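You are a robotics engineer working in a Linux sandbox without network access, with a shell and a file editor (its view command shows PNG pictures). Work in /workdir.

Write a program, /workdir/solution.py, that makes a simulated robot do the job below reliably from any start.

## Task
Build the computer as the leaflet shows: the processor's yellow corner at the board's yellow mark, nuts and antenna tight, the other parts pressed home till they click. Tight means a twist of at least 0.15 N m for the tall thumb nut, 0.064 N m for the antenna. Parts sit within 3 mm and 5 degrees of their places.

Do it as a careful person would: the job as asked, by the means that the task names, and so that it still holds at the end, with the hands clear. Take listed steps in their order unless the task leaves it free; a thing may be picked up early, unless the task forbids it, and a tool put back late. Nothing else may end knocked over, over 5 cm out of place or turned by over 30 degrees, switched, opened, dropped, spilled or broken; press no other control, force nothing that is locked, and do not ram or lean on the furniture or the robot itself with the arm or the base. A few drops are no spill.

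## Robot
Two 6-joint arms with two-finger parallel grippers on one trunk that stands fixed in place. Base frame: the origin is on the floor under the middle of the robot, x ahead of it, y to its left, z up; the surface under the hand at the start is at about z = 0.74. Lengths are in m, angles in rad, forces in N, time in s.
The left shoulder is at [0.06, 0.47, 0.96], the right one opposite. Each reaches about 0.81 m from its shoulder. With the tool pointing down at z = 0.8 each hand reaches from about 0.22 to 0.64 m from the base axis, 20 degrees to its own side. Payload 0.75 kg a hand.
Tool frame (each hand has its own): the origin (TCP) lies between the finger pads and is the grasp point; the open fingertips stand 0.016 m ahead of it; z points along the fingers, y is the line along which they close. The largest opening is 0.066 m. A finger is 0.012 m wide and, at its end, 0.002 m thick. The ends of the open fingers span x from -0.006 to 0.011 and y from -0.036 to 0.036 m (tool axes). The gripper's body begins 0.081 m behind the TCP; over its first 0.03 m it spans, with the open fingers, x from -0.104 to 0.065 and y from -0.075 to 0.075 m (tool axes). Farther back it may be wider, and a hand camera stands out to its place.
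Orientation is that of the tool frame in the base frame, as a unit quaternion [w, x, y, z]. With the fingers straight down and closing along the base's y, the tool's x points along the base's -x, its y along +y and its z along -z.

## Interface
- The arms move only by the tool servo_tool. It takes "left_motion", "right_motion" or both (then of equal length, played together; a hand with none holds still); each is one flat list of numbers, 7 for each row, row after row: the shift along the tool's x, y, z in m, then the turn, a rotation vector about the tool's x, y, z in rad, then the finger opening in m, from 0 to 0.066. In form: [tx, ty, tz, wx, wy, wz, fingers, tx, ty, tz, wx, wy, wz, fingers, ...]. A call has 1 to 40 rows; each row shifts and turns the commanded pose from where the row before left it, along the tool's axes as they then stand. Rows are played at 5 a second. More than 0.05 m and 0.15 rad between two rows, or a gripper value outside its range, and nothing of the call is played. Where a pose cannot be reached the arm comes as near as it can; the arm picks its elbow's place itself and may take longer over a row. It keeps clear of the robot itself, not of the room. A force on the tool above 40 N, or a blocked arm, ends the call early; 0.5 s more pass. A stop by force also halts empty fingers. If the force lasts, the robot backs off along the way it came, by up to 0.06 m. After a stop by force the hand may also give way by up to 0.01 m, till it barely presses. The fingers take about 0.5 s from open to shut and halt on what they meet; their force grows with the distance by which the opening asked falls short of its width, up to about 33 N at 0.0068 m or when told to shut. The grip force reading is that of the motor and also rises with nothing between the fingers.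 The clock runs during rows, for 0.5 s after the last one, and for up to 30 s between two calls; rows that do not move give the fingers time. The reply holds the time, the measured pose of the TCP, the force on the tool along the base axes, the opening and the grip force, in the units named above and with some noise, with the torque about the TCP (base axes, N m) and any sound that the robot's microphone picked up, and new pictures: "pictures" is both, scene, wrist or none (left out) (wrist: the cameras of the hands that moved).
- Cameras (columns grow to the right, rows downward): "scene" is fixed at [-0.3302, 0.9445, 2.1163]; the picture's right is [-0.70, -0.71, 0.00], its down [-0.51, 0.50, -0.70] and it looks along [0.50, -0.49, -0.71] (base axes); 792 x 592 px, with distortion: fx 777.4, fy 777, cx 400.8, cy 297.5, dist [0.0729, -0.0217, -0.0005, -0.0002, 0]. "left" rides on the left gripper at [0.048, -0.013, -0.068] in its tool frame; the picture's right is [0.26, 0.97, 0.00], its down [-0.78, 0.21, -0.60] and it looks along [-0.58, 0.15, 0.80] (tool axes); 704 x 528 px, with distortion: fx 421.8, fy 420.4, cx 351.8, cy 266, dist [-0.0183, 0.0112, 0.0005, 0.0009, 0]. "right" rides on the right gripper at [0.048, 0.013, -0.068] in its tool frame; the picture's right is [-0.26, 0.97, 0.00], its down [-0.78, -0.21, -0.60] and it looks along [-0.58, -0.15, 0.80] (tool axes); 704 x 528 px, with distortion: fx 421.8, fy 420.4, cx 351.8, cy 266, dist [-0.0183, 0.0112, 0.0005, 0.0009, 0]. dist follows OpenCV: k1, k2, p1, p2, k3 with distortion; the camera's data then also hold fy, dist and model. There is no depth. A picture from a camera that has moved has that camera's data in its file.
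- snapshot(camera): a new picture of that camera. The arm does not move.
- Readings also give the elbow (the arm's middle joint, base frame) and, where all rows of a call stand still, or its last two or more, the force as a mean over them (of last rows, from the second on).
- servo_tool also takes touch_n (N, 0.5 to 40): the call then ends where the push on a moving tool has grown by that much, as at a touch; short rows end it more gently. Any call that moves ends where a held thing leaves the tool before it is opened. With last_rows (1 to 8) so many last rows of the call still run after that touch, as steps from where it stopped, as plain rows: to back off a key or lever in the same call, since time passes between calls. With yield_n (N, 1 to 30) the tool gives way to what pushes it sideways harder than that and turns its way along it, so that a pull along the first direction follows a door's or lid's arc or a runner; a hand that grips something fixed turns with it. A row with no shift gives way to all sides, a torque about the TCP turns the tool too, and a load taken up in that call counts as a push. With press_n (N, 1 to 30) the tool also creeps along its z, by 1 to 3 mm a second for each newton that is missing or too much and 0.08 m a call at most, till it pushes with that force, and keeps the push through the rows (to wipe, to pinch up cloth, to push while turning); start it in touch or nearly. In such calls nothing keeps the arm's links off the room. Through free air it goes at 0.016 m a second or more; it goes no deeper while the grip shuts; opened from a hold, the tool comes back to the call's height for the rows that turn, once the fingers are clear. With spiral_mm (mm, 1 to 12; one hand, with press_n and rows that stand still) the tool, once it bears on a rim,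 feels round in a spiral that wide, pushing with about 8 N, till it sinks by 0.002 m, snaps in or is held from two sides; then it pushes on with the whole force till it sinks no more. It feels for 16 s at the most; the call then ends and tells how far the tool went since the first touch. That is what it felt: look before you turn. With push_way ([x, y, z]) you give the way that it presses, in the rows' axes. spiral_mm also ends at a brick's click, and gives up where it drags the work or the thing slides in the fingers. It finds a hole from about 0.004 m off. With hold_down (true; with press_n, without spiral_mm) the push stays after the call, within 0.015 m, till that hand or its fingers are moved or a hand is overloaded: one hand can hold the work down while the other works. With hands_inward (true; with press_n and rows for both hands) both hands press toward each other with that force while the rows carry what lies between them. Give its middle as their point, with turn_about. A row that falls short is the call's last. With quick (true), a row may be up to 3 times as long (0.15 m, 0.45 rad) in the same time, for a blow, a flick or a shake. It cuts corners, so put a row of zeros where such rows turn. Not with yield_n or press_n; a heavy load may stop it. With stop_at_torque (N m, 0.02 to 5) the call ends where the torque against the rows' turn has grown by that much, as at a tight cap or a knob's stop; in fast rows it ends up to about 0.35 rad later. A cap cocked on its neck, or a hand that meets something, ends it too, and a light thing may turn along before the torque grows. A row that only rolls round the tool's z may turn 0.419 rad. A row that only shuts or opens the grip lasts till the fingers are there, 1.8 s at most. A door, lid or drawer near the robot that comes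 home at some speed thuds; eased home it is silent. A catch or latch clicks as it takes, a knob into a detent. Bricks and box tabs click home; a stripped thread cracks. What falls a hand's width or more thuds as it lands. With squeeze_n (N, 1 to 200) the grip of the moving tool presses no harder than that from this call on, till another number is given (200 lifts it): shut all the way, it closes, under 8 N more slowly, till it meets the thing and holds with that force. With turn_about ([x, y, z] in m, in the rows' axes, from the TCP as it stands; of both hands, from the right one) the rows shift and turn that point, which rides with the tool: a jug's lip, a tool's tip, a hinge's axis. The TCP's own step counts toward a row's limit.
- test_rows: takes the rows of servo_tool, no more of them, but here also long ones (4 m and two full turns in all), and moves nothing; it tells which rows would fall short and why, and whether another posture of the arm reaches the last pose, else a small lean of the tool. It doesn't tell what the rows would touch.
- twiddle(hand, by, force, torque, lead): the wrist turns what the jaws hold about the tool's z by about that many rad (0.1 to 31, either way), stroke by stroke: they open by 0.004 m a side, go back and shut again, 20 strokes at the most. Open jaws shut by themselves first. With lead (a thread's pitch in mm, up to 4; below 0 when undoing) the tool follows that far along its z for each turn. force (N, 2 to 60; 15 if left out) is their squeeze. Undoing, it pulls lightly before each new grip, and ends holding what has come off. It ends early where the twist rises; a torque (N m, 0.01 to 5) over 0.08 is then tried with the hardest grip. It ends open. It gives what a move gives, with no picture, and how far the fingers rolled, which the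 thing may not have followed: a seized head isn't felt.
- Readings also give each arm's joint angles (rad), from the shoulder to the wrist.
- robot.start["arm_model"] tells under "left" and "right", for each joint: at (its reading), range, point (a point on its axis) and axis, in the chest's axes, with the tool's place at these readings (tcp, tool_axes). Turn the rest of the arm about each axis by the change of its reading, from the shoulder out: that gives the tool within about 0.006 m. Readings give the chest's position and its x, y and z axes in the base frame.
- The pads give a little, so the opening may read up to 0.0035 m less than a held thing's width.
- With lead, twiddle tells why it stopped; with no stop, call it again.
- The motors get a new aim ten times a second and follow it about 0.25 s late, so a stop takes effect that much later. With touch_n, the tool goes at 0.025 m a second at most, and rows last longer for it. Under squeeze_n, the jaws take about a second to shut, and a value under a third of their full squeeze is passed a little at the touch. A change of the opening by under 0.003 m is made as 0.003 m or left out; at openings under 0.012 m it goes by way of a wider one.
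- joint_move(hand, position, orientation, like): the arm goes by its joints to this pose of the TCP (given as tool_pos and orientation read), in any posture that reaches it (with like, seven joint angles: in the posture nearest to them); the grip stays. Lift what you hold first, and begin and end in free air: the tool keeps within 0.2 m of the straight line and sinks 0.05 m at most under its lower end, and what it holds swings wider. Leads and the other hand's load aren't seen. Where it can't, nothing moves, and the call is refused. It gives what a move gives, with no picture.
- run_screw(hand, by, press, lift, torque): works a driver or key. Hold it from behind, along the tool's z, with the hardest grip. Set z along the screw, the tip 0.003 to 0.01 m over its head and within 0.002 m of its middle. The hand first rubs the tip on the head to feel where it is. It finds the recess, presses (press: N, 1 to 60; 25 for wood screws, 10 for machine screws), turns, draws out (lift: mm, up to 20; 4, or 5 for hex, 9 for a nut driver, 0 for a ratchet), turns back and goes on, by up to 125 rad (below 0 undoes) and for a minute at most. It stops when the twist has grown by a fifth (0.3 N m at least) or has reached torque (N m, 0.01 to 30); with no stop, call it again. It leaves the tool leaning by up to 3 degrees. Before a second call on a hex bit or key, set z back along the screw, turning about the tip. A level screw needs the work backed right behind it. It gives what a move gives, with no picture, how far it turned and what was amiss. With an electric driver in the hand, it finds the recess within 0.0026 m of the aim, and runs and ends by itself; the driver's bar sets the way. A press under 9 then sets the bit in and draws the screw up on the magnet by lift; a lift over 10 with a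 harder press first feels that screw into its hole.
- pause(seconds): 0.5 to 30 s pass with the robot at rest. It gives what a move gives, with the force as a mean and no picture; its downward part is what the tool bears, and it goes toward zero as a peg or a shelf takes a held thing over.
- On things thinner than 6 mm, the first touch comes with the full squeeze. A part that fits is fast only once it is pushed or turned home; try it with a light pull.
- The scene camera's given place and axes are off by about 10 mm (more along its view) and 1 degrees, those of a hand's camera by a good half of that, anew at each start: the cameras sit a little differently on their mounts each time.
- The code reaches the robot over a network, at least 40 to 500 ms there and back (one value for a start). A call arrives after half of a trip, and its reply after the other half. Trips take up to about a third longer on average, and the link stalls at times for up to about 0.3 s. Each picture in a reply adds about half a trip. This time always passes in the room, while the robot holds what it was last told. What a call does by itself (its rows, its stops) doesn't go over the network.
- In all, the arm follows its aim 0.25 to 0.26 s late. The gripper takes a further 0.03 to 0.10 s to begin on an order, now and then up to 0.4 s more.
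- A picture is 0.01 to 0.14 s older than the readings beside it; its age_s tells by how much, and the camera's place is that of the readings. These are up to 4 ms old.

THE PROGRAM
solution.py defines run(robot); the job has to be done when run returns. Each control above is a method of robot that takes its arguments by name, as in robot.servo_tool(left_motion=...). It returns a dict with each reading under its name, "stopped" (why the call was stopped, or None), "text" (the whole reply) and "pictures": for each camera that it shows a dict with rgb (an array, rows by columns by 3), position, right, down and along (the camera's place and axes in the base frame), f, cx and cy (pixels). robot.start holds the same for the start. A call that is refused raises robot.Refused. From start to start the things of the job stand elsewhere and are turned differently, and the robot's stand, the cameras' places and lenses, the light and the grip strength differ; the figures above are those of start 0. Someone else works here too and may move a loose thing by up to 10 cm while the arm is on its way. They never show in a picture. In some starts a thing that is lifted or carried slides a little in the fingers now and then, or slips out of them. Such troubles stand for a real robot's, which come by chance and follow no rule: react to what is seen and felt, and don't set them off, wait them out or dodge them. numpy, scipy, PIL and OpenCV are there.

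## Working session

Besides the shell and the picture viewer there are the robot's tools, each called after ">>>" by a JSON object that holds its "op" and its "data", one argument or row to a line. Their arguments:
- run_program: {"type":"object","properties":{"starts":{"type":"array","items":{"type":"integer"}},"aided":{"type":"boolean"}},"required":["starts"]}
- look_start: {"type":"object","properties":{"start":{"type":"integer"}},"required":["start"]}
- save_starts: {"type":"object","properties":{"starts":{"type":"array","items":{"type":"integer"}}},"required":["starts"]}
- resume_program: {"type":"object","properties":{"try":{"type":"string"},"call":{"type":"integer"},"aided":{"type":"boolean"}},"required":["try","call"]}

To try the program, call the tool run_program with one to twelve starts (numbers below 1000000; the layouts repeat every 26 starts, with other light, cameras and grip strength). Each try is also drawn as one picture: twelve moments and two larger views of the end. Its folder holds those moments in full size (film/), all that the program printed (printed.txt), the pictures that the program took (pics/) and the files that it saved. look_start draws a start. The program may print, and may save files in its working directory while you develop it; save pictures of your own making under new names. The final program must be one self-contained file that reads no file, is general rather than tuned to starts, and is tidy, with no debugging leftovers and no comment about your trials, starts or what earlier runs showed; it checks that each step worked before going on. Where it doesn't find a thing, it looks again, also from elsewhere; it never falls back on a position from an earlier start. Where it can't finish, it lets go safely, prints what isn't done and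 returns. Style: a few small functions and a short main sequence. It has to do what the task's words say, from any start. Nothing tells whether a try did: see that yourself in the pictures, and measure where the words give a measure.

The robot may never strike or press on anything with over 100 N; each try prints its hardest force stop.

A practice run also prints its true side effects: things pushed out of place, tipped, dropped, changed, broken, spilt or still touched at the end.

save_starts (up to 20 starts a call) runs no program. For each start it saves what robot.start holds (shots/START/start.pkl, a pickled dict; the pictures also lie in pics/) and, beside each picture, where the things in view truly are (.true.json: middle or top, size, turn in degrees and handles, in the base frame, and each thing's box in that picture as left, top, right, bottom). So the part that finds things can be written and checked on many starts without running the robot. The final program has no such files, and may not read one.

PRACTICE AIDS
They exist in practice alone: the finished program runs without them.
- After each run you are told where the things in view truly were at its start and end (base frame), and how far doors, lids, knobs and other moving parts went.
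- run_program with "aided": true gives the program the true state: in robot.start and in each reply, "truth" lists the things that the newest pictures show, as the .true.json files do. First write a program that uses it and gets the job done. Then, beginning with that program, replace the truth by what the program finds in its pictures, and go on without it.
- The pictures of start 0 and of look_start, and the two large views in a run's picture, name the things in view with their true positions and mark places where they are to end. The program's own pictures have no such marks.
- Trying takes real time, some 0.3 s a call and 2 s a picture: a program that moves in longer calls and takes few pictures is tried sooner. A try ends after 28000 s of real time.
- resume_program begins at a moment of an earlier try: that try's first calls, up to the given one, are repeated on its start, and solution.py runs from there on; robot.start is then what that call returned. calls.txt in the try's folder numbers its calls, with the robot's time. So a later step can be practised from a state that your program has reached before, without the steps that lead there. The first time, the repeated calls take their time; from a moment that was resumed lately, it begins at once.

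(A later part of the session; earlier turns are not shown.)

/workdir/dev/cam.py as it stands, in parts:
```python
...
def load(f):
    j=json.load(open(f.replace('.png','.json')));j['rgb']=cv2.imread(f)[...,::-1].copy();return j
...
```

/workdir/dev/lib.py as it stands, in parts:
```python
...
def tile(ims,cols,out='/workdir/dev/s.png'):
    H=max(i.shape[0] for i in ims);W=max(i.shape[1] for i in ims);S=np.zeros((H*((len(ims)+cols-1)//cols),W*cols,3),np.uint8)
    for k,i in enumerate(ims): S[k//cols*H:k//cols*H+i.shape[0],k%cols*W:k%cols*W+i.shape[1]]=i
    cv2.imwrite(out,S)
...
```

>>> {"op": "run_program", "data": {
  "starts": [3],
  "aided": true
}}

```text
start 3: the program ran to its end; ended at 440 s after 176 calls; force stops 0; side effects: none; picture: runs/009_start3/film.png
truly, at the start (base frame, m): processor middle [0.555, 0.218, 0.759], turned -108.0 degrees; cooler middle [0.77, 0.279, 0.754], turned -56.0 degrees; tall thumb nut middle [0.589, 0.304, 0.76], turned -99.0 degrees; tall thumb nut middle [0.542, 0.294, 0.76], turned -79.0 degrees; cooler fan middle [0.704, 0.435, 0.748], turned -96.0 degrees; red memory stick middle [0.408, 0.284, 0.763], turned -80.0 degrees; white memory stick middle [0.401, 0.322, 0.763], turned -80.0 degrees; white memory stick middle [0.415, 0.247, 0.763], turned -80.0 degrees; red memory stick middle [0.421, 0.209, 0.763], turned -80.0 degrees; graphics card middle [0.658, -0.27, 0.782], turned -77.0 degrees; sound card middle [0.61, -0.281, 0.773], turned -77.0 degrees; teal drive middle [0.497, -0.225, 0.794], turned -96.0 degrees; teal drive middle [0.492, -0.272, 0.794], turned -96.0 degrees; purple heat sink middle [0.511, -0.366, 0.748], turned -80.0 degrees; yellow flash stick middle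 [0.315, -0.142, 0.77], turned -65.0 degrees; antenna middle [0.34, -0.196, 0.801], turned -65.0 degrees
truly, at the end (base frame, m): processor middle [0.555, 0.218, 0.759], turned -108.0 degrees; cooler middle [0.77, 0.279, 0.754], turned -56.0 degrees; tall thumb nut middle [0.589, 0.304, 0.76], turned -99.0 degrees; tall thumb nut middle [0.542, 0.294, 0.76], turned -79.0 degrees; cooler fan middle [0.704, 0.435, 0.748], turned -96.0 degrees; red memory stick middle [0.408, 0.284, 0.763], turned -80.0 degrees; white memory stick middle [0.401, 0.322, 0.763], turned -80.0 degrees; white memory stick middle [0.415, 0.247, 0.763], turned -80.0 degrees; red memory stick middle [0.421, 0.209, 0.763], turned -80.0 degrees; graphics card middle [0.658, -0.27, 0.782], turned -77.0 degrees; sound card middle [0.61, -0.281, 0.773], turned -77.0 degrees; teal drive middle [0.497, -0.225, 0.794], turned -96.0 degrees; teal drive middle [0.492, -0.272, 0.794], turned -96.0 degrees; purple heat sink middle [0.511, -0.366, 0.748], turned -80.0 degrees; yellow flash stick middle [0.315, -0.142, 0.77], turned -65.0 degrees; antenna middle [0.34, -0.196, 0.801], turned -65.0 degrees
-63.   4.]
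target 4
   steer [  2.1  -3.8 -23.2] [-1.  -0.1  0.1] [  5.  40.  33. -12. -73.  -8.]
   steer [ 1.7 -3.1  5.2] [-1.4 -0.8 -0.1] [  4.  37.  21. -17. -67.  -6.]
   steer [ -3.4   2.4 -11.6] [ 0.6  0.7 -0.3] [  2.  -9.  26. -13. -66.  -7.]
   steer [  8.3  -8.8 -11.3] [-2.3 -2.2  0.1] [  2.  32.  27. -13. -60.  -5.]
   steer [ 1.2 -2.  -3.3] [-0.8 -0.7 -0. ] [  2.  38.  26. -13. -72.  -8.]
   steer [-1.4  0.8 -0.2] [-0.3 -0.1  0. ] [  3.  38.  26. -15. -65.  -5.]
   steer [ 10.6 -10.6   1.2] [-3.  -3.1 -0.5] [  2.  37.  24. -13. -57.  -3.]
   steer [ 2.3 -1.7  1.7] [-0.9 -1.  -0. ] [  3.  37.  23. -11. -68.  -7.]
target 5
   steer [  2.2  -3.7 -21. ] [-1.1 -0.3  0.4] [  5.  38.  31. -10. -70. -19.]
   steer [ 0.2 -1.4  0.6] [-1.  -0.4 -0.2] [  4.  39.  26. -13. -67. -18.]
   steer [ 0.2 -0.2  2.4] [-0.7 -0.5 -0.4] [  4.  36.  26. -12. -66. -15.]
   steer [-1.6  2.4 -9.9] [0.  0.2 0.7] [  4. -11.  31.  -9. -70. -13.]
   steer [-1.3  2.3 -9.4] [ 0.2  0.2 -0. ] [  5.  32.  28.  -7. -68. -15.]
   steer [-0.   1.2 -4.1] [-0.1 -0.2  0. ] [  7.  43.  23.  -7. -65. -15.]
   steer [-1.9 -1.9 -0.4] [-0.8  0.2  0.2] [  6.  45.  17.  -9. -57. -16.]
   steer [ 0.7 -1.6  2.9] [-0.7 -0.5 -0.2] [  5.  41.  16. -11. -60. -14.]
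target 6
   steer [  1.2  -1.8 -21.6] [-1.2 -0.1  0.2] [  7.  17.  68. -17. -86.  -2.]
   steer [ 4.1 -4.1 12.1] [-1.1 -0.1 -0.1] [  7.  14.  32. -16. -62.  -2.]
   steer [-0.1  0.4 -7. ] [ 0.7  1.6 -0.2] [  7. -13.  26. -13. -61.  -2.]
   steer [-0.9 -0.5 -4.5] [0.8 1.7 0.3] [  4.  24.  16. -12. -55.  -4.]
   steer [-0.8 -0.7 -4.3] [ 0.8  1.7 -0.1] [  4.  31.  15. -17. -54.  -2.]
   steer [-0.2 -0.1 -3.9] [ 1.   1.5 -0.1] [  4.  35.  15. -17. -54.  -3.]
   steer [ 1.1 -0.7 -0.7] [ 0.7  1.1 -0.1] [  4.  34.  16. -15. -58.  -3.]
   steer [ 0.1  0.  -0.4] [ 0.8  1.1 -0.1] [  4.  30.  22. -15. -63.  -3.]
target 7
   steer [  0.9  -3.5 -20. ] [-1.2 -0.4  0.3] [  3.  19.  59. -13. -82. -15.]
   steer [ 0.4 -2.  -1.6] [-0.7 -0.6 -0.2] [  2.  37.  29. -15. -63. -14.]
   steer [ 1.1 -1.2  0.9] [-0.5 -0.8 -0.5] [  2.  33.  29. -15. -67.  -9.]
   steer [ 0.2 -0.5  2. ] [-0.5 -0.7  0.3] [  1.  31.  30. -15. -69.  -3.]
   steer [-3.   2.8 -5.1] [0.3 0.  0.3] [  1. -29.  49. -13. -73. -11.]
   steer [-2.2  2.  -6.6] [0.3 0.  0. ] [  1. -22.  55. -13. -72. -12.]
   steer [ 15.5 -13.3   0.8] [-3.3 -4.1 -0.7] [  1.  22.  28. -13. -59.  -6.]
   steer [ 0.4  0.2 -9.7] [ 0.3 -0.   0.5] [  2. -13.  29. -13. -69.  -6.]
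calls 175 pictures 41 clock 439.5 cpu 15
```

```bash
cd /workdir; grep -v "travel" runs/009_start3/printed.txt | head -62 | cut -c1-190; cat > dev/t.py <<'E'
from lib import *
D=pickle.load(open('../runs/009_start3/log.pkl','rb'))['log']
np.set_printoptions(precision=0,linewidth=200)
for l in D[:110:3]:
    k=0 if 'left_motion' in l['args'] else 1
    nxt=D[l['n']]
    print(l['n'],k,len(list(l['args'].values())[0])//7,(l['q'][k]).round(2).tolist(),(nxt['aim'][k]-nxt['q'][k])*1e3 if 'pictures' in nxt['args'] else (nxt['aim'][k]-l['q'][k])*1e3)
E
cd dev; python3 t.py
```

```text
   . fit 0 left left 0.73 408 u 1.8 [-4.2  1.5 -5.4  0.3 -0.6  0.3]
   . fit 3 left left 0.94 387 u 1.0 [-0.1  0.  -0.   0.  -0.   0. ]
   . fit 4 right right 0.61 437 u 1.3 [-0.6 -3.8  2.2  0.4  0.2  0.5]
   . fit 7 right right 0.83 457 u 0.9 [ 0.   0.  -0.2 -0.   0.  -0. ]
   . fit 8 scene board 0.82 900 u 1.2 [-2.5 -3.5  4.7  0.6 -0.2 -0.5]
   . fit 10 left board 0.75 900 u 1.9 [22.3 12.5  9.8 -2.1 -1.5  4.9]
   . fit 12 left board 0.7 900 u 6.0 [ 1.5 -4.9 -3.   0.7  1.2  0.3]
   . fit 14 left board 0.8 900 u 3.1 [ 1.9 -3.4  2.  -0.2 -0.  -0.1]
   . fit 16 left board 0.78 900 u 2.8 [-1.7  1.  -0.7 -0.   0.1 -0. ]
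   . fit 18 left board 0.76 900 u 2.7 [ 0.5 -0.5 -0.9  0.1  0.2 -0.2]
left [ 0.413  0.486 -0.214 -1.036  0.47   5.47 ] [0.421 0.107 0.126 0.073 0.079 0.122] [0.574 0.041 0.741] -0.07199157748431677
  ! 43 servo_tool {} None ["left hand out of reach, approached as far as the arm can: row 27 (row 27: the arm would meet the robot's body; short by 0.03 m and 0.0 rad)"]
   . fit 50 left board 0.78 900 u 0.6 [-0.6  0.   0.8  0.   0.   0. ]
   . fit 52 left board 0.8 900 u 1.3 [ 0.5  0.9  0.2  0.2  0.1 -0.1]
left [ 0.371  0.767 -0.537 -1.049  0.5    5.424] [0.421 0.138 0.183 0.076 0.079 0.136] [0.574 0.041 0.741] -0.06057403014817461
   . fit 55 right board 0.84 900 u 2.9 [-14.6   1.3 -12.8  -0.3   3.7   2. ]
   . fit 57 right board 0.84 900 u 3.5 [ 5.2  1.   7.7  1.  -0.2 -0.9]
   . fit 60 right board 0.84 900 u 1.8 [-0.2 -1.2 -1.9 -0.4  0.1  0.1]
   . fit 62 right board 0.79 900 u 1.3 [-0.1  0.2 -0.9  0.1  0.1  0. ]
   . fit 64 right board 0.75 900 u 2.8 [ 0.8  1.8  1.4 -0.   0.  -0. ]
right [ 1.567  1.033 -0.836 -4.392 -0.067  3.395] [0.047 0.122 0.14  0.104 0.111 0.141] [0.576 0.043 0.741] 0.22876182877200546
  ! 75 servo_tool {} None ["right hand out of reach, approached as far as the arm can: row 37 (row 37: the arm would meet the robot's body; short by 0.016 m and 0.0 rad)"]
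   . fit 92 right board 0.87 900 u 0.5 [-0.7 -0.8 -0.9 -0.1  0.1 -0.1]
   . fit 94 right board 0.82 900 u 1.8 [ 1.1 -0.5  0.2 -0.  -0.1 -0.1]
right [ 1.615  1.031 -0.906 -4.371 -0.026  3.305] [0.049 0.153 0.233 0.1   0.133 0.122] [0.576 0.043 0.742] 0.2110435396434349
target 0
   steer [  1.3  -3.5 -19.4] [-1.3  0.2  0.5] [  8.  34.  33. -21. -67.   5.]
   steer [ 1.4 -0.9  0.5] [-1.2 -0.4 -0.4] [  7.  38.  24. -19. -63.   2.]
   steer [ 1.2 -0.4  2.1] [-0.9 -0.5 -0. ] [  6.  35.  24. -14. -66.   1.]
   steer [ -1.7   2.  -11.7] [0.1 0.7 0. ] [  6.  -8.  25. -17. -65.   1.]
   steer [ -2.2   2.4 -10.7] [ 0.3  0.9 -0.1] [  6.  33.  21. -17. -57.   3.]
   steer [ 0.2 -0.3 -2.7] [-0.4  0.3 -0. ] [  6.  46.  12. -19. -54.   3.]
   steer [ 0.9 -0.6 -0.7] [-0.6 -0.  -0.1] [  6.  42.  12. -17. -55.   5.]
   steer [ 1.1 -1.1  0.3] [-0.8 -0.2 -0.1] [  6.  39.  14. -17. -64.   5.]
target 1
   steer [  1.8  -4.1 -23.7] [-1.3  0.   0. ] [  7.  42.  35. -19. -80.  -1.]
   steer [ 1.7 -0.4  1.5] [-1.  -0.4 -0.2] [  8.  47.  21. -16. -66.  -2.]
   steer [ 2.3 -1.6  6.5] [-1.3 -0.9 -0.2] [  8.  37.  21. -14. -73.   6.]
   steer [ -2.2   3.7 -11.9] [0.5 0.8 0. ] [  8.  -7.  24. -12. -70.   1.]
   steer [  6.4  -9.7 -11.4] [-2.3 -1.9 -0.5] [  4.  33.  26. -12. -60.  -1.]
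   steer [ 2.2  0.9 -4.3] [-0.6 -0.4  0.2] [  1.  42.  24. -10. -66.  -3.]
   steer [1.  0.7 0.2] [-0.9 -0.3  0.3] [  7.  41.  24. -16. -67.  -1.]
   steer [0.9 0.2 1.1] [-0.9 -0.4  0.2] [  8.  40.  24. -15. -67.  -9.]
target 2
   steer [  0.6  -2.8 -21.2] [-1.3 -0.2  0.2] [  6.  35.  42.  -6. -81. -14.]
   steer [ 0.3 -3.8 -1. ] [-1.5 -0.9 -0.1] [  1.  43.  29.  -7. -76. -22.]
   steer [-0.9 -0.9  0.2] [-0.7 -0.6 -0.5] [  1.  41.  28. -13. -74. -15.]
   steer [1.4 0.6 2.9] [-0.4 -0.6 -0.3] [ -1.  41.  19. -10. -62. -13.]
   steer [ -2.1   3.  -12.7] [0.6 0.4 1. ] [  2.  -4.  21.  -6. -64. -17.]
   steer [ -2.6   2.6 -13.4] [ 0.8  0.7 -0.3] [  4.  39.  21.  -9. -64.  -9.]
   steer [-0.3  0.1 -2.8] [-0.3 -0.3  0.4] [  4.  47.  21.  -9. -68.  -5.]
   steer [ 0.6  0.1 -1. ] [-0.4 -0.6  0.3] [  4.  48.  21.  -7. -68. -13.]
target 3
   steer [  1.3  -3.8 -19.8] [-1.1 -0.2  0.1] [  4.  30.  39. -15. -71.  -2.]
   steer [ 0.  -2.   0.5] [-1.  -0.2 -0.1] [  4.  39.  21. -23. -57.   2.]
   steer [ 2.7 -0.2  2.7] [-0.6 -0.8 -0.1] [  5.  36.  19. -15. -62.  -0.]
   steer [ -2.    1.3 -12. ] [0.5 0.5 0.2] [  4.  -7.  21. -16. -66.  -0.]
   steer [ -2.9   1.7 -12. ] [ 0.7  0.6 -0.2] [  4.  32.  22. -17. -62.  -1.]
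   steer [1.1 2.4 0.2] [-0.  -0.1  0. ] [  2.  37.  15. -17. -54.   2.]
   steer [11.  -7.6 -0.2] [-2.4 -2.6  0.1] [  6.  37.  14. -17. -53.   6.]
   steer [ 1.1 -1.7  0.2] [-0.5 -0.6 -0. ] [  5.  36.  16. -16. -63.   4.]
target 4
1 0 10 [-0.05, -0.39, 2.09, 0.01, 1.43, -0.05] [ 10. -22.  11. -14.   3.   8.]
4 0 3 [-0.06, -0.4, 2.09, 0.01, 1.43, -0.06] [ 12. -16.   7. -14.   3.  12.]
7 1 1 [0.01, -0.4, 2.1, 0.01, 1.43, 0.01] [ 29. -13.  -2. -18.   4.  28.]
10 0 1 [-1.16, 0.93, 0.49, 0.4, 1.69, -1.59] [  5.  -5. -25. -11.   8.   5.]
13 0 15 [-0.52, 0.4, 1.94, -1.13, 0.48, -0.53] [ -3. -40.   7. -23.  11.   8.]
16 0 1 [-0.33, 1.21, 0.53, -0.81, 1.67, -2.48] [ -3.   2. -15. -18.   5. -11.]
19 0 31 [-0.07, 0.98, 0.98, -0.75, 0.7, 2.14] [ -2.   5.  -0. -17.  -5.  -2.]
22 0 1 [-0.55, 1.09, 0.9, 1.16, 0.83, 2.58] [ -3.  -8.   6. -11.  -4.  -6.]
25 0 21 [-0.32, 1.1, 0.59, 0.19, 0.97, 1.99] [ -3. -13.  21. -11. -16.  -1.]
28 0 1 [0.06, 1.08, 0.69, -0.28, 1.2, -2.14] [  5.  -3.  15. -17.  -8.   8.]
31 0 1 [-0.02, 1.0, 0.82, -0.08, 1.09, -2.42] [  2. -45.   5. -15.   0.   5.]
34 0 1 [-0.18, 1.0, 0.84, 0.31, 1.07, 2.15] [  2.   1.  -5. -13.   3.   1.]
37 0 1 [-0.04, 0.94, 0.92, -0.04, 1.01, -2.9] [  3.  11.  -9. -16.  -0.   8.]
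40 0 1 [-0.12, 0.62, 1.6, -0.63, 0.9, 2.83] [  1.   4.  12. -30.  -2.  20.]
43 0 28 [-1.33, 0.74, 1.63, 1.02, 1.62, 1.83] [ -3.  63. -33. -15. -28. -32.]
46 0 1 [-0.79, -0.33, 2.47, 0.58, 0.61, 0.04] [  -3.   61.   47.   95. -102. -136.]
49 0 24 [-0.3, 0.9, 0.9, -0.85, 1.51, -0.32] [  3.  40.  16. -23. -45.  46.]
52 0 1 [-1.23, 1.06, 0.6, 0.92, 1.55, 2.52] [  1.  29.   8.  -6. -36. -44.]
55 1 1 [1.1, 0.86, 0.57, -0.52, 1.56, -1.13] [  2.  17. -23.   5.   9.  -4.]
58 1 40 [0.86, 0.88, 0.79, -0.14, 1.36, -1.82] [-455.  -85.   39.  924. -132. 4603.]
61 1 33 [1.16, 0.95, 0.98, -0.73, 1.28, 2.91] [ 6.  2. 11.  1. -2.  7.]
64 1 1 [0.84, 0.44, 1.79, -0.19, 0.4, 0.47] [ -7. -29.   9.  22.  -7. -25.]
67 1 31 [0.9, 0.65, 1.38, -0.61, 1.39, 2.1] [ 1. 12.  8. -5. -5.  6.]
70 1 1 [0.69, 0.15, 2.07, -0.61, 0.67, 0.11] [-7. 14. -0. -0. -4. -9.]
73 1 36 [0.57, 0.69, 1.17, 0.44, 1.68, 2.58] [ -1.  -4.  37.  -5. -14.  -4.]
76 1 1 [1.55, 0.34, 2.22, -1.1, 1.24, 0.53] [  3.  51.  17.  -3. -31.  44.]
79 1 39 [1.19, 0.77, 1.09, -0.39, 1.81, 2.44] [  0.  18.  61.   7. -56.  26.]
82 1 1 [0.43, 0.91, 0.5, -0.18, 1.56, -2.69] [ -4. -39. 135. -11. -94.  13.]
85 1 40 [0.87, 0.89, 0.99, -1.14, 1.49, -2.57] [-1049.  -330.   749.  2381.  -490.  1524.]
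88 1 40 [0.14, 0.88, 0.61, 0.42, 1.69, 0.98] [  738.   143.   461. -1584.  -267. -3365.]
91 1 17 [0.79, 0.83, 0.78, 0.2, 1.13, 2.19] [  1. -63.  97.   3. -79. -21.]
94 1 1 [0.49, 0.86, 0.91, 0.82, 1.08, 2.77] [ -6.  14.  52.  20. -39. -37.]
97 0 4 [-0.82, 0.63, 1.22, 0.04, 1.29, -0.9] [  8.  34.  33. -21. -67.   5.]
100 0 3 [-0.81, 0.64, 1.23, 0.03, 1.25, -0.9] [  6.  -8.  25. -17. -65.   1.]
103 0 2 [-0.81, 0.66, 1.24, 0.03, 1.24, -0.9] [  6.  42.  12. -17. -55.   5.]
106 0 4 [-0.8, 0.53, 1.27, 0.11, 1.29, -1.0] [  7.  -6.  45.  -9. -76. -12.]
109 0 2 [-0.8, 0.62, 1.35, 0.11, 1.13, -1.02] [  8.  37.  21. -14. -73.   6.]
```

```bash
cd /workdir/dev; ls ../runs/009_start3 | head -20 | tr '\n' ' '; cat > t.py <<'E'
from lib import *
data,truth=pickle.load(open('../runs/009_start3/data.pkl','rb'))
ims=[]
for k,d in enumerate(data):
    if d['name']=='board': continue
    im=d['pic']['rgb'][::2,::2,::-1].copy()[:200];cv2.putText(im,f"{k} {d['name']}",(4,14),0,.5,(0,255,255));ims.append(im)
tile(ims,5)
E
python3 t.py
```

```text
calls.txt data.pkl f0000_001_left.jpg f0003_002_left.jpg f0004_003_right.jpg f0007_004_right.jpg f0008_005_board.jpg f0010_006_board.jpg f0012_007_board.jpg f0014_008_board.jpg f0016_009_board.jpg f0018_010_board.jpg f0050_011_board.jpg f0052_012_board.jpg f0055_013_board.jpg f0057_014_board.jpg f0060_015_board.jpg f0062_016_board.jpg f0064_017_board.jpg f0092_018_board.jpg 
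```

View /workdir/dev/s.png

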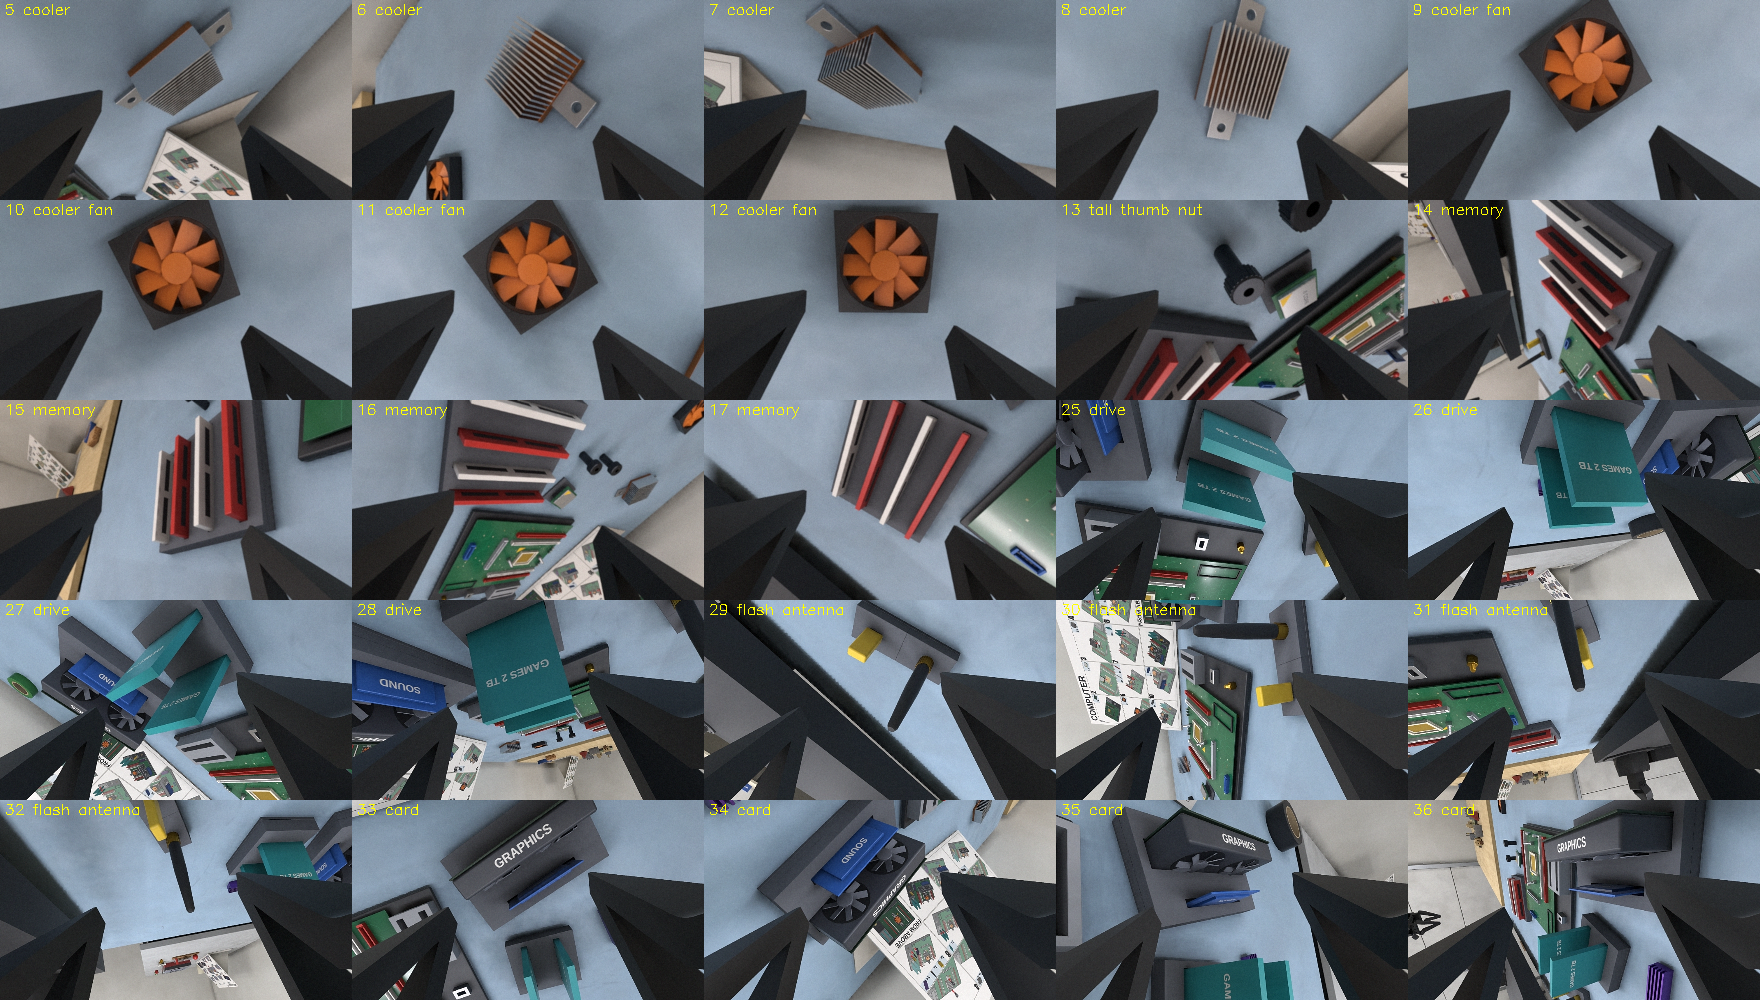

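```bash
cd /workdir && ls . src dev runs && wc -l src/* dev/*.py && cat src/a_geometry.py src/b_solids.py
```

```text
.:
dev
pics
runs
shots
solution.py
src
start0

dev:
ba0.py
base0.py
base1.py
bl.pkl
board.pkl
cal0.py
cam.py
debug.py
dry.py
fake.py
fing.pkl
fing0.py
fing2.pkl
fr.py
fr2.py
fr3.py
kin.py
lib.py
m
make.py
mboard.py
mboard2.py
mboard3.py
mfing.py
obs_board.pkl
plot.py
reach0.py
s.png
s2.png
sheet.py
t.py
x1.py

runs:
002_start1
004_start0
005_start0
006_start0
007_start0
008_start3
009_start3

src:
a_geometry.py
b_solids.py
c_parts.py
d_vision.py
e_belief.py
f_arms.py
g_moves.py
h_desk.py
   81 src/a_geometry.py
   83 src/b_solids.py
  135 src/c_parts.py
  234 src/d_vision.py
   77 src/e_belief.py
  154 src/f_arms.py
   82 src/g_moves.py
   38 src/h_desk.py
   23 dev/ba0.py
   31 dev/base0.py
   42 dev/base1.py
   31 dev/cal0.py
   13 dev/cam.py
   26 dev/debug.py
    5 dev/dry.py
   17 dev/fake.py
   20 dev/fing0.py
   14 dev/fr.py
    8 dev/fr2.py
   12 dev/fr3.py
   31 dev/kin.py
   69 dev/lib.py
   14 dev/make.py
   36 dev/mboard.py
    9 dev/mboard2.py
   17 dev/mboard3.py
   33 dev/mfing.py
   11 dev/plot.py
   19 dev/reach0.py
   14 dev/sheet.py
    7 dev/t.py
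   44 dev/x1.py
 1430 total
"""Builds the toy computer of the leaflet with two soft arms and their hand cameras.

Every part, the board and the fingers are known as 3D shapes. Fitting their edges to the hand
camera's pictures tells where a part stands, how it sits in the fingers and where its seat is.
"""
import copy
import itertools

import cv2
import numpy as np
from scipy.spatial.transform import Rotation

MM, DEG = 1e-3, np.pi / 180
TABLE_Z = 0.74
X, Y, Z = np.eye(3)
norm = np.linalg.norm


# ---------------------------------------------------------------- poses

def rot(vector):
    return cv2.Rodrigues(np.asarray(vector, float))[0]


def rotvec(R):
    return Rotation.from_matrix(R[:3, :3]).as_rotvec()


def pose(R=np.eye(3), p=(0, 0, 0)):
    T = np.eye(4)
    T[:3, :3], T[:3, 3] = R, p
    return T


def shift(x=0.0, y=0.0, z=0.0):
    return pose(p=(x, y, z))


def turn(axis, angle):
    return pose(rot(axis * angle))


def inv(T):
    return pose(T[:3, :3].T, -T[:3, :3].T @ T[:3, 3])


def apply(T, points):
    return np.asarray(points) @ T[:3, :3].T + T[:3, 3]


def twist_of(T):
    return np.r_[T[:3, 3], rotvec(T)]


def moved(T, twist):
    """T shifted and turned along its own axes."""
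    return T @ pose(rot(twist[3:]), twist[:3])


def adjoint(T):
    """Maps a small twist in T's own axes to the same motion in the axes that T is given in."""
    R, p = T[:3, :3], T[:3, 3]
    return np.block([[R, np.cross(p, R.T).T], [np.zeros((3, 3)), R]])


def yaw_of(T):
    return np.arctan2(T[1, 0] - T[0, 1], T[0, 0] + T[1, 1])


def on_table(x, y, yaw, z=0.0):
    return shift(x, y, TABLE_Z + z) @ turn(Z, yaw)


def wrap(angle, period=2 * np.pi):
    return (angle + period / 2) % period - period / 2


def spread(mm, degrees):
    """Standard deviations of a twist, one column for each of its six ways."""
    return np.diag(np.r_[np.ones(3) * mm * MM, np.ones(3) * degrees * DEG])


# ---------------------------------------------------------------- shapes

class Solid:
    """A convex piece between two rings of corners (mm), with a colour."""

    def __init__(self, lower, upper, colour, sharp=True):
        lower, upper = np.array(lower, float) * MM, np.array(upper, float) * MM
        n = len(lower)
        ring, after = np.arange(n), (np.arange(n) + 1) % n
        self.corners, self.colour, self.sharp = np.r_[lower, upper], np.array(colour, float), sharp
        sides = np.cross(upper[after] - lower, upper - lower[after])
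        caps = [np.cross(c - c[0], c[after] - c[0]).sum(0) for c in (lower, upper)]
        normals = np.r_[sides, caps]
        middles = np.r_[(lower + upper + lower[after] + upper[after]) / 4, [lower.mean(0), upper.mean(0)]]
        normals *= np.sign(np.sum(normals * (middles - self.corners.mean(0)), 1))[:, None]
        self.normals = normals / norm(normals, axis=1)[:, None]
        self.offsets = np.sum(self.normals * middles, 1)
        self.edges = self.corners[np.r_[np.c_[ring, after], np.c_[ring, after] + n, np.c_[after, after + n]]]
        self.edge_faces = np.r_[np.c_[ring, ring * 0 + n], np.c_[ring, ring * 0 + n + 1], np.c_[ring, after]]

    def placed(self, T):
        twin = copy.copy(self)
        twin.corners, twin.edges, twin.normals = apply(T, self.corners), apply(T, self.edges), self.normals @ T[:3, :3].T
        twin.offsets = self.offsets + twin.normals @ T[:3, 3]
        return twin


def prism(outline, z, colour, taper=1.0, sharp=True):
    outline = np.array(outline, float)
    top = outline.mean(0) + (outline - outline.mean(0)) * taper
    return Solid([(*p, z[0]) for p in outline], [(*p, z[1]) for p in top], colour, sharp)


def box(x, y, z, colour, sharp=True):
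    """Each extent is a pair (from, to), or a half size about zero."""
    x, y = [(-e, e) if np.isscalar(e) else e for e in (x, y)]
    return prism([(x[0], y[0]), (x[1], y[0]), (x[1], y[1]), (x[0], y[1])], z, colour, sharp=sharp)


def post(x, y, radius, z, colour, taper=1.0, sides=20, sharp=True):
    a = np.arange(sides) * 2 * np.pi / sides
    return prism(np.c_[x + radius * np.cos(a), y + radius * np.sin(a)], z, colour, taper, sharp)


def frame(x, y, inner, outer, z, colour, floor=None):
    """Four walls round a pocket, whose bottom may have a colour of its own."""
    (a, b), (c, d) = inner, outer
    pieces = [((-c, -a), (-d, d)), ((a, c), (-d, d)), ((-a, a), (-d, -b)), ((-a, a), (b, d))]
    walls = [box(np.add(u, x), np.add(v, y), z, colour) for u, v in pieces]
    return walls + ([box((x - a, x + a), (y - b, y + b), (z[0], z[1] - 2.5), floor, False)] if floor else [])


def pierced(x, radius, half, z, colour, sides=16):
    """A plate with a round hole in its middle."""
    a = np.arange(sides + 1) * 2 * np.pi / sides
    rays = np.c_[np.cos(a), np.sin(a)]
    inner, outer = rays * radius + (x, 0), rays / np.abs(rays).max(1)[:, None] * half + (x, 0)
    return [prism([inner[k], outer[k], outer[k + 1], inner[k + 1]], z, colour) for k in range(sides)]


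class Shape:
    """Solids that move together."""

    def __init__(self, solids):
        self.solids = solids
        self.first_face = first = np.cumsum([0] + [len(s.normals) for s in solids])[:-1]
        self.corners = np.concatenate([s.corners for s in solids])
        self.first_corner = np.cumsum([0] + [len(s.corners) for s in solids])[:-1]
        self.normals = np.concatenate([s.normals for s in solids])
        self.offsets = np.concatenate([s.offsets for s in solids])
        self.edges = np.concatenate([s.edges for s in solids])
        self.edge_faces = np.concatenate([s.edge_faces + k for s, k in zip(solids, first)])
        self.sharp = np.concatenate([[s.sharp] * len(s.edges) for s in solids])
        a, b = self.normals[self.edge_faces.T]
        self.smooth = np.sum(a * b, 1) > 0.8
        self.low, self.high = self.corners.min(0), self.corners.max(0)


    def distance(self, points):
        """How far points lie outside the shape, at least."""
        beyond = points @ self.normals.T - self.offsets
        return np.maximum.reduceat(beyond, self.first_face, 1).min(1)
```

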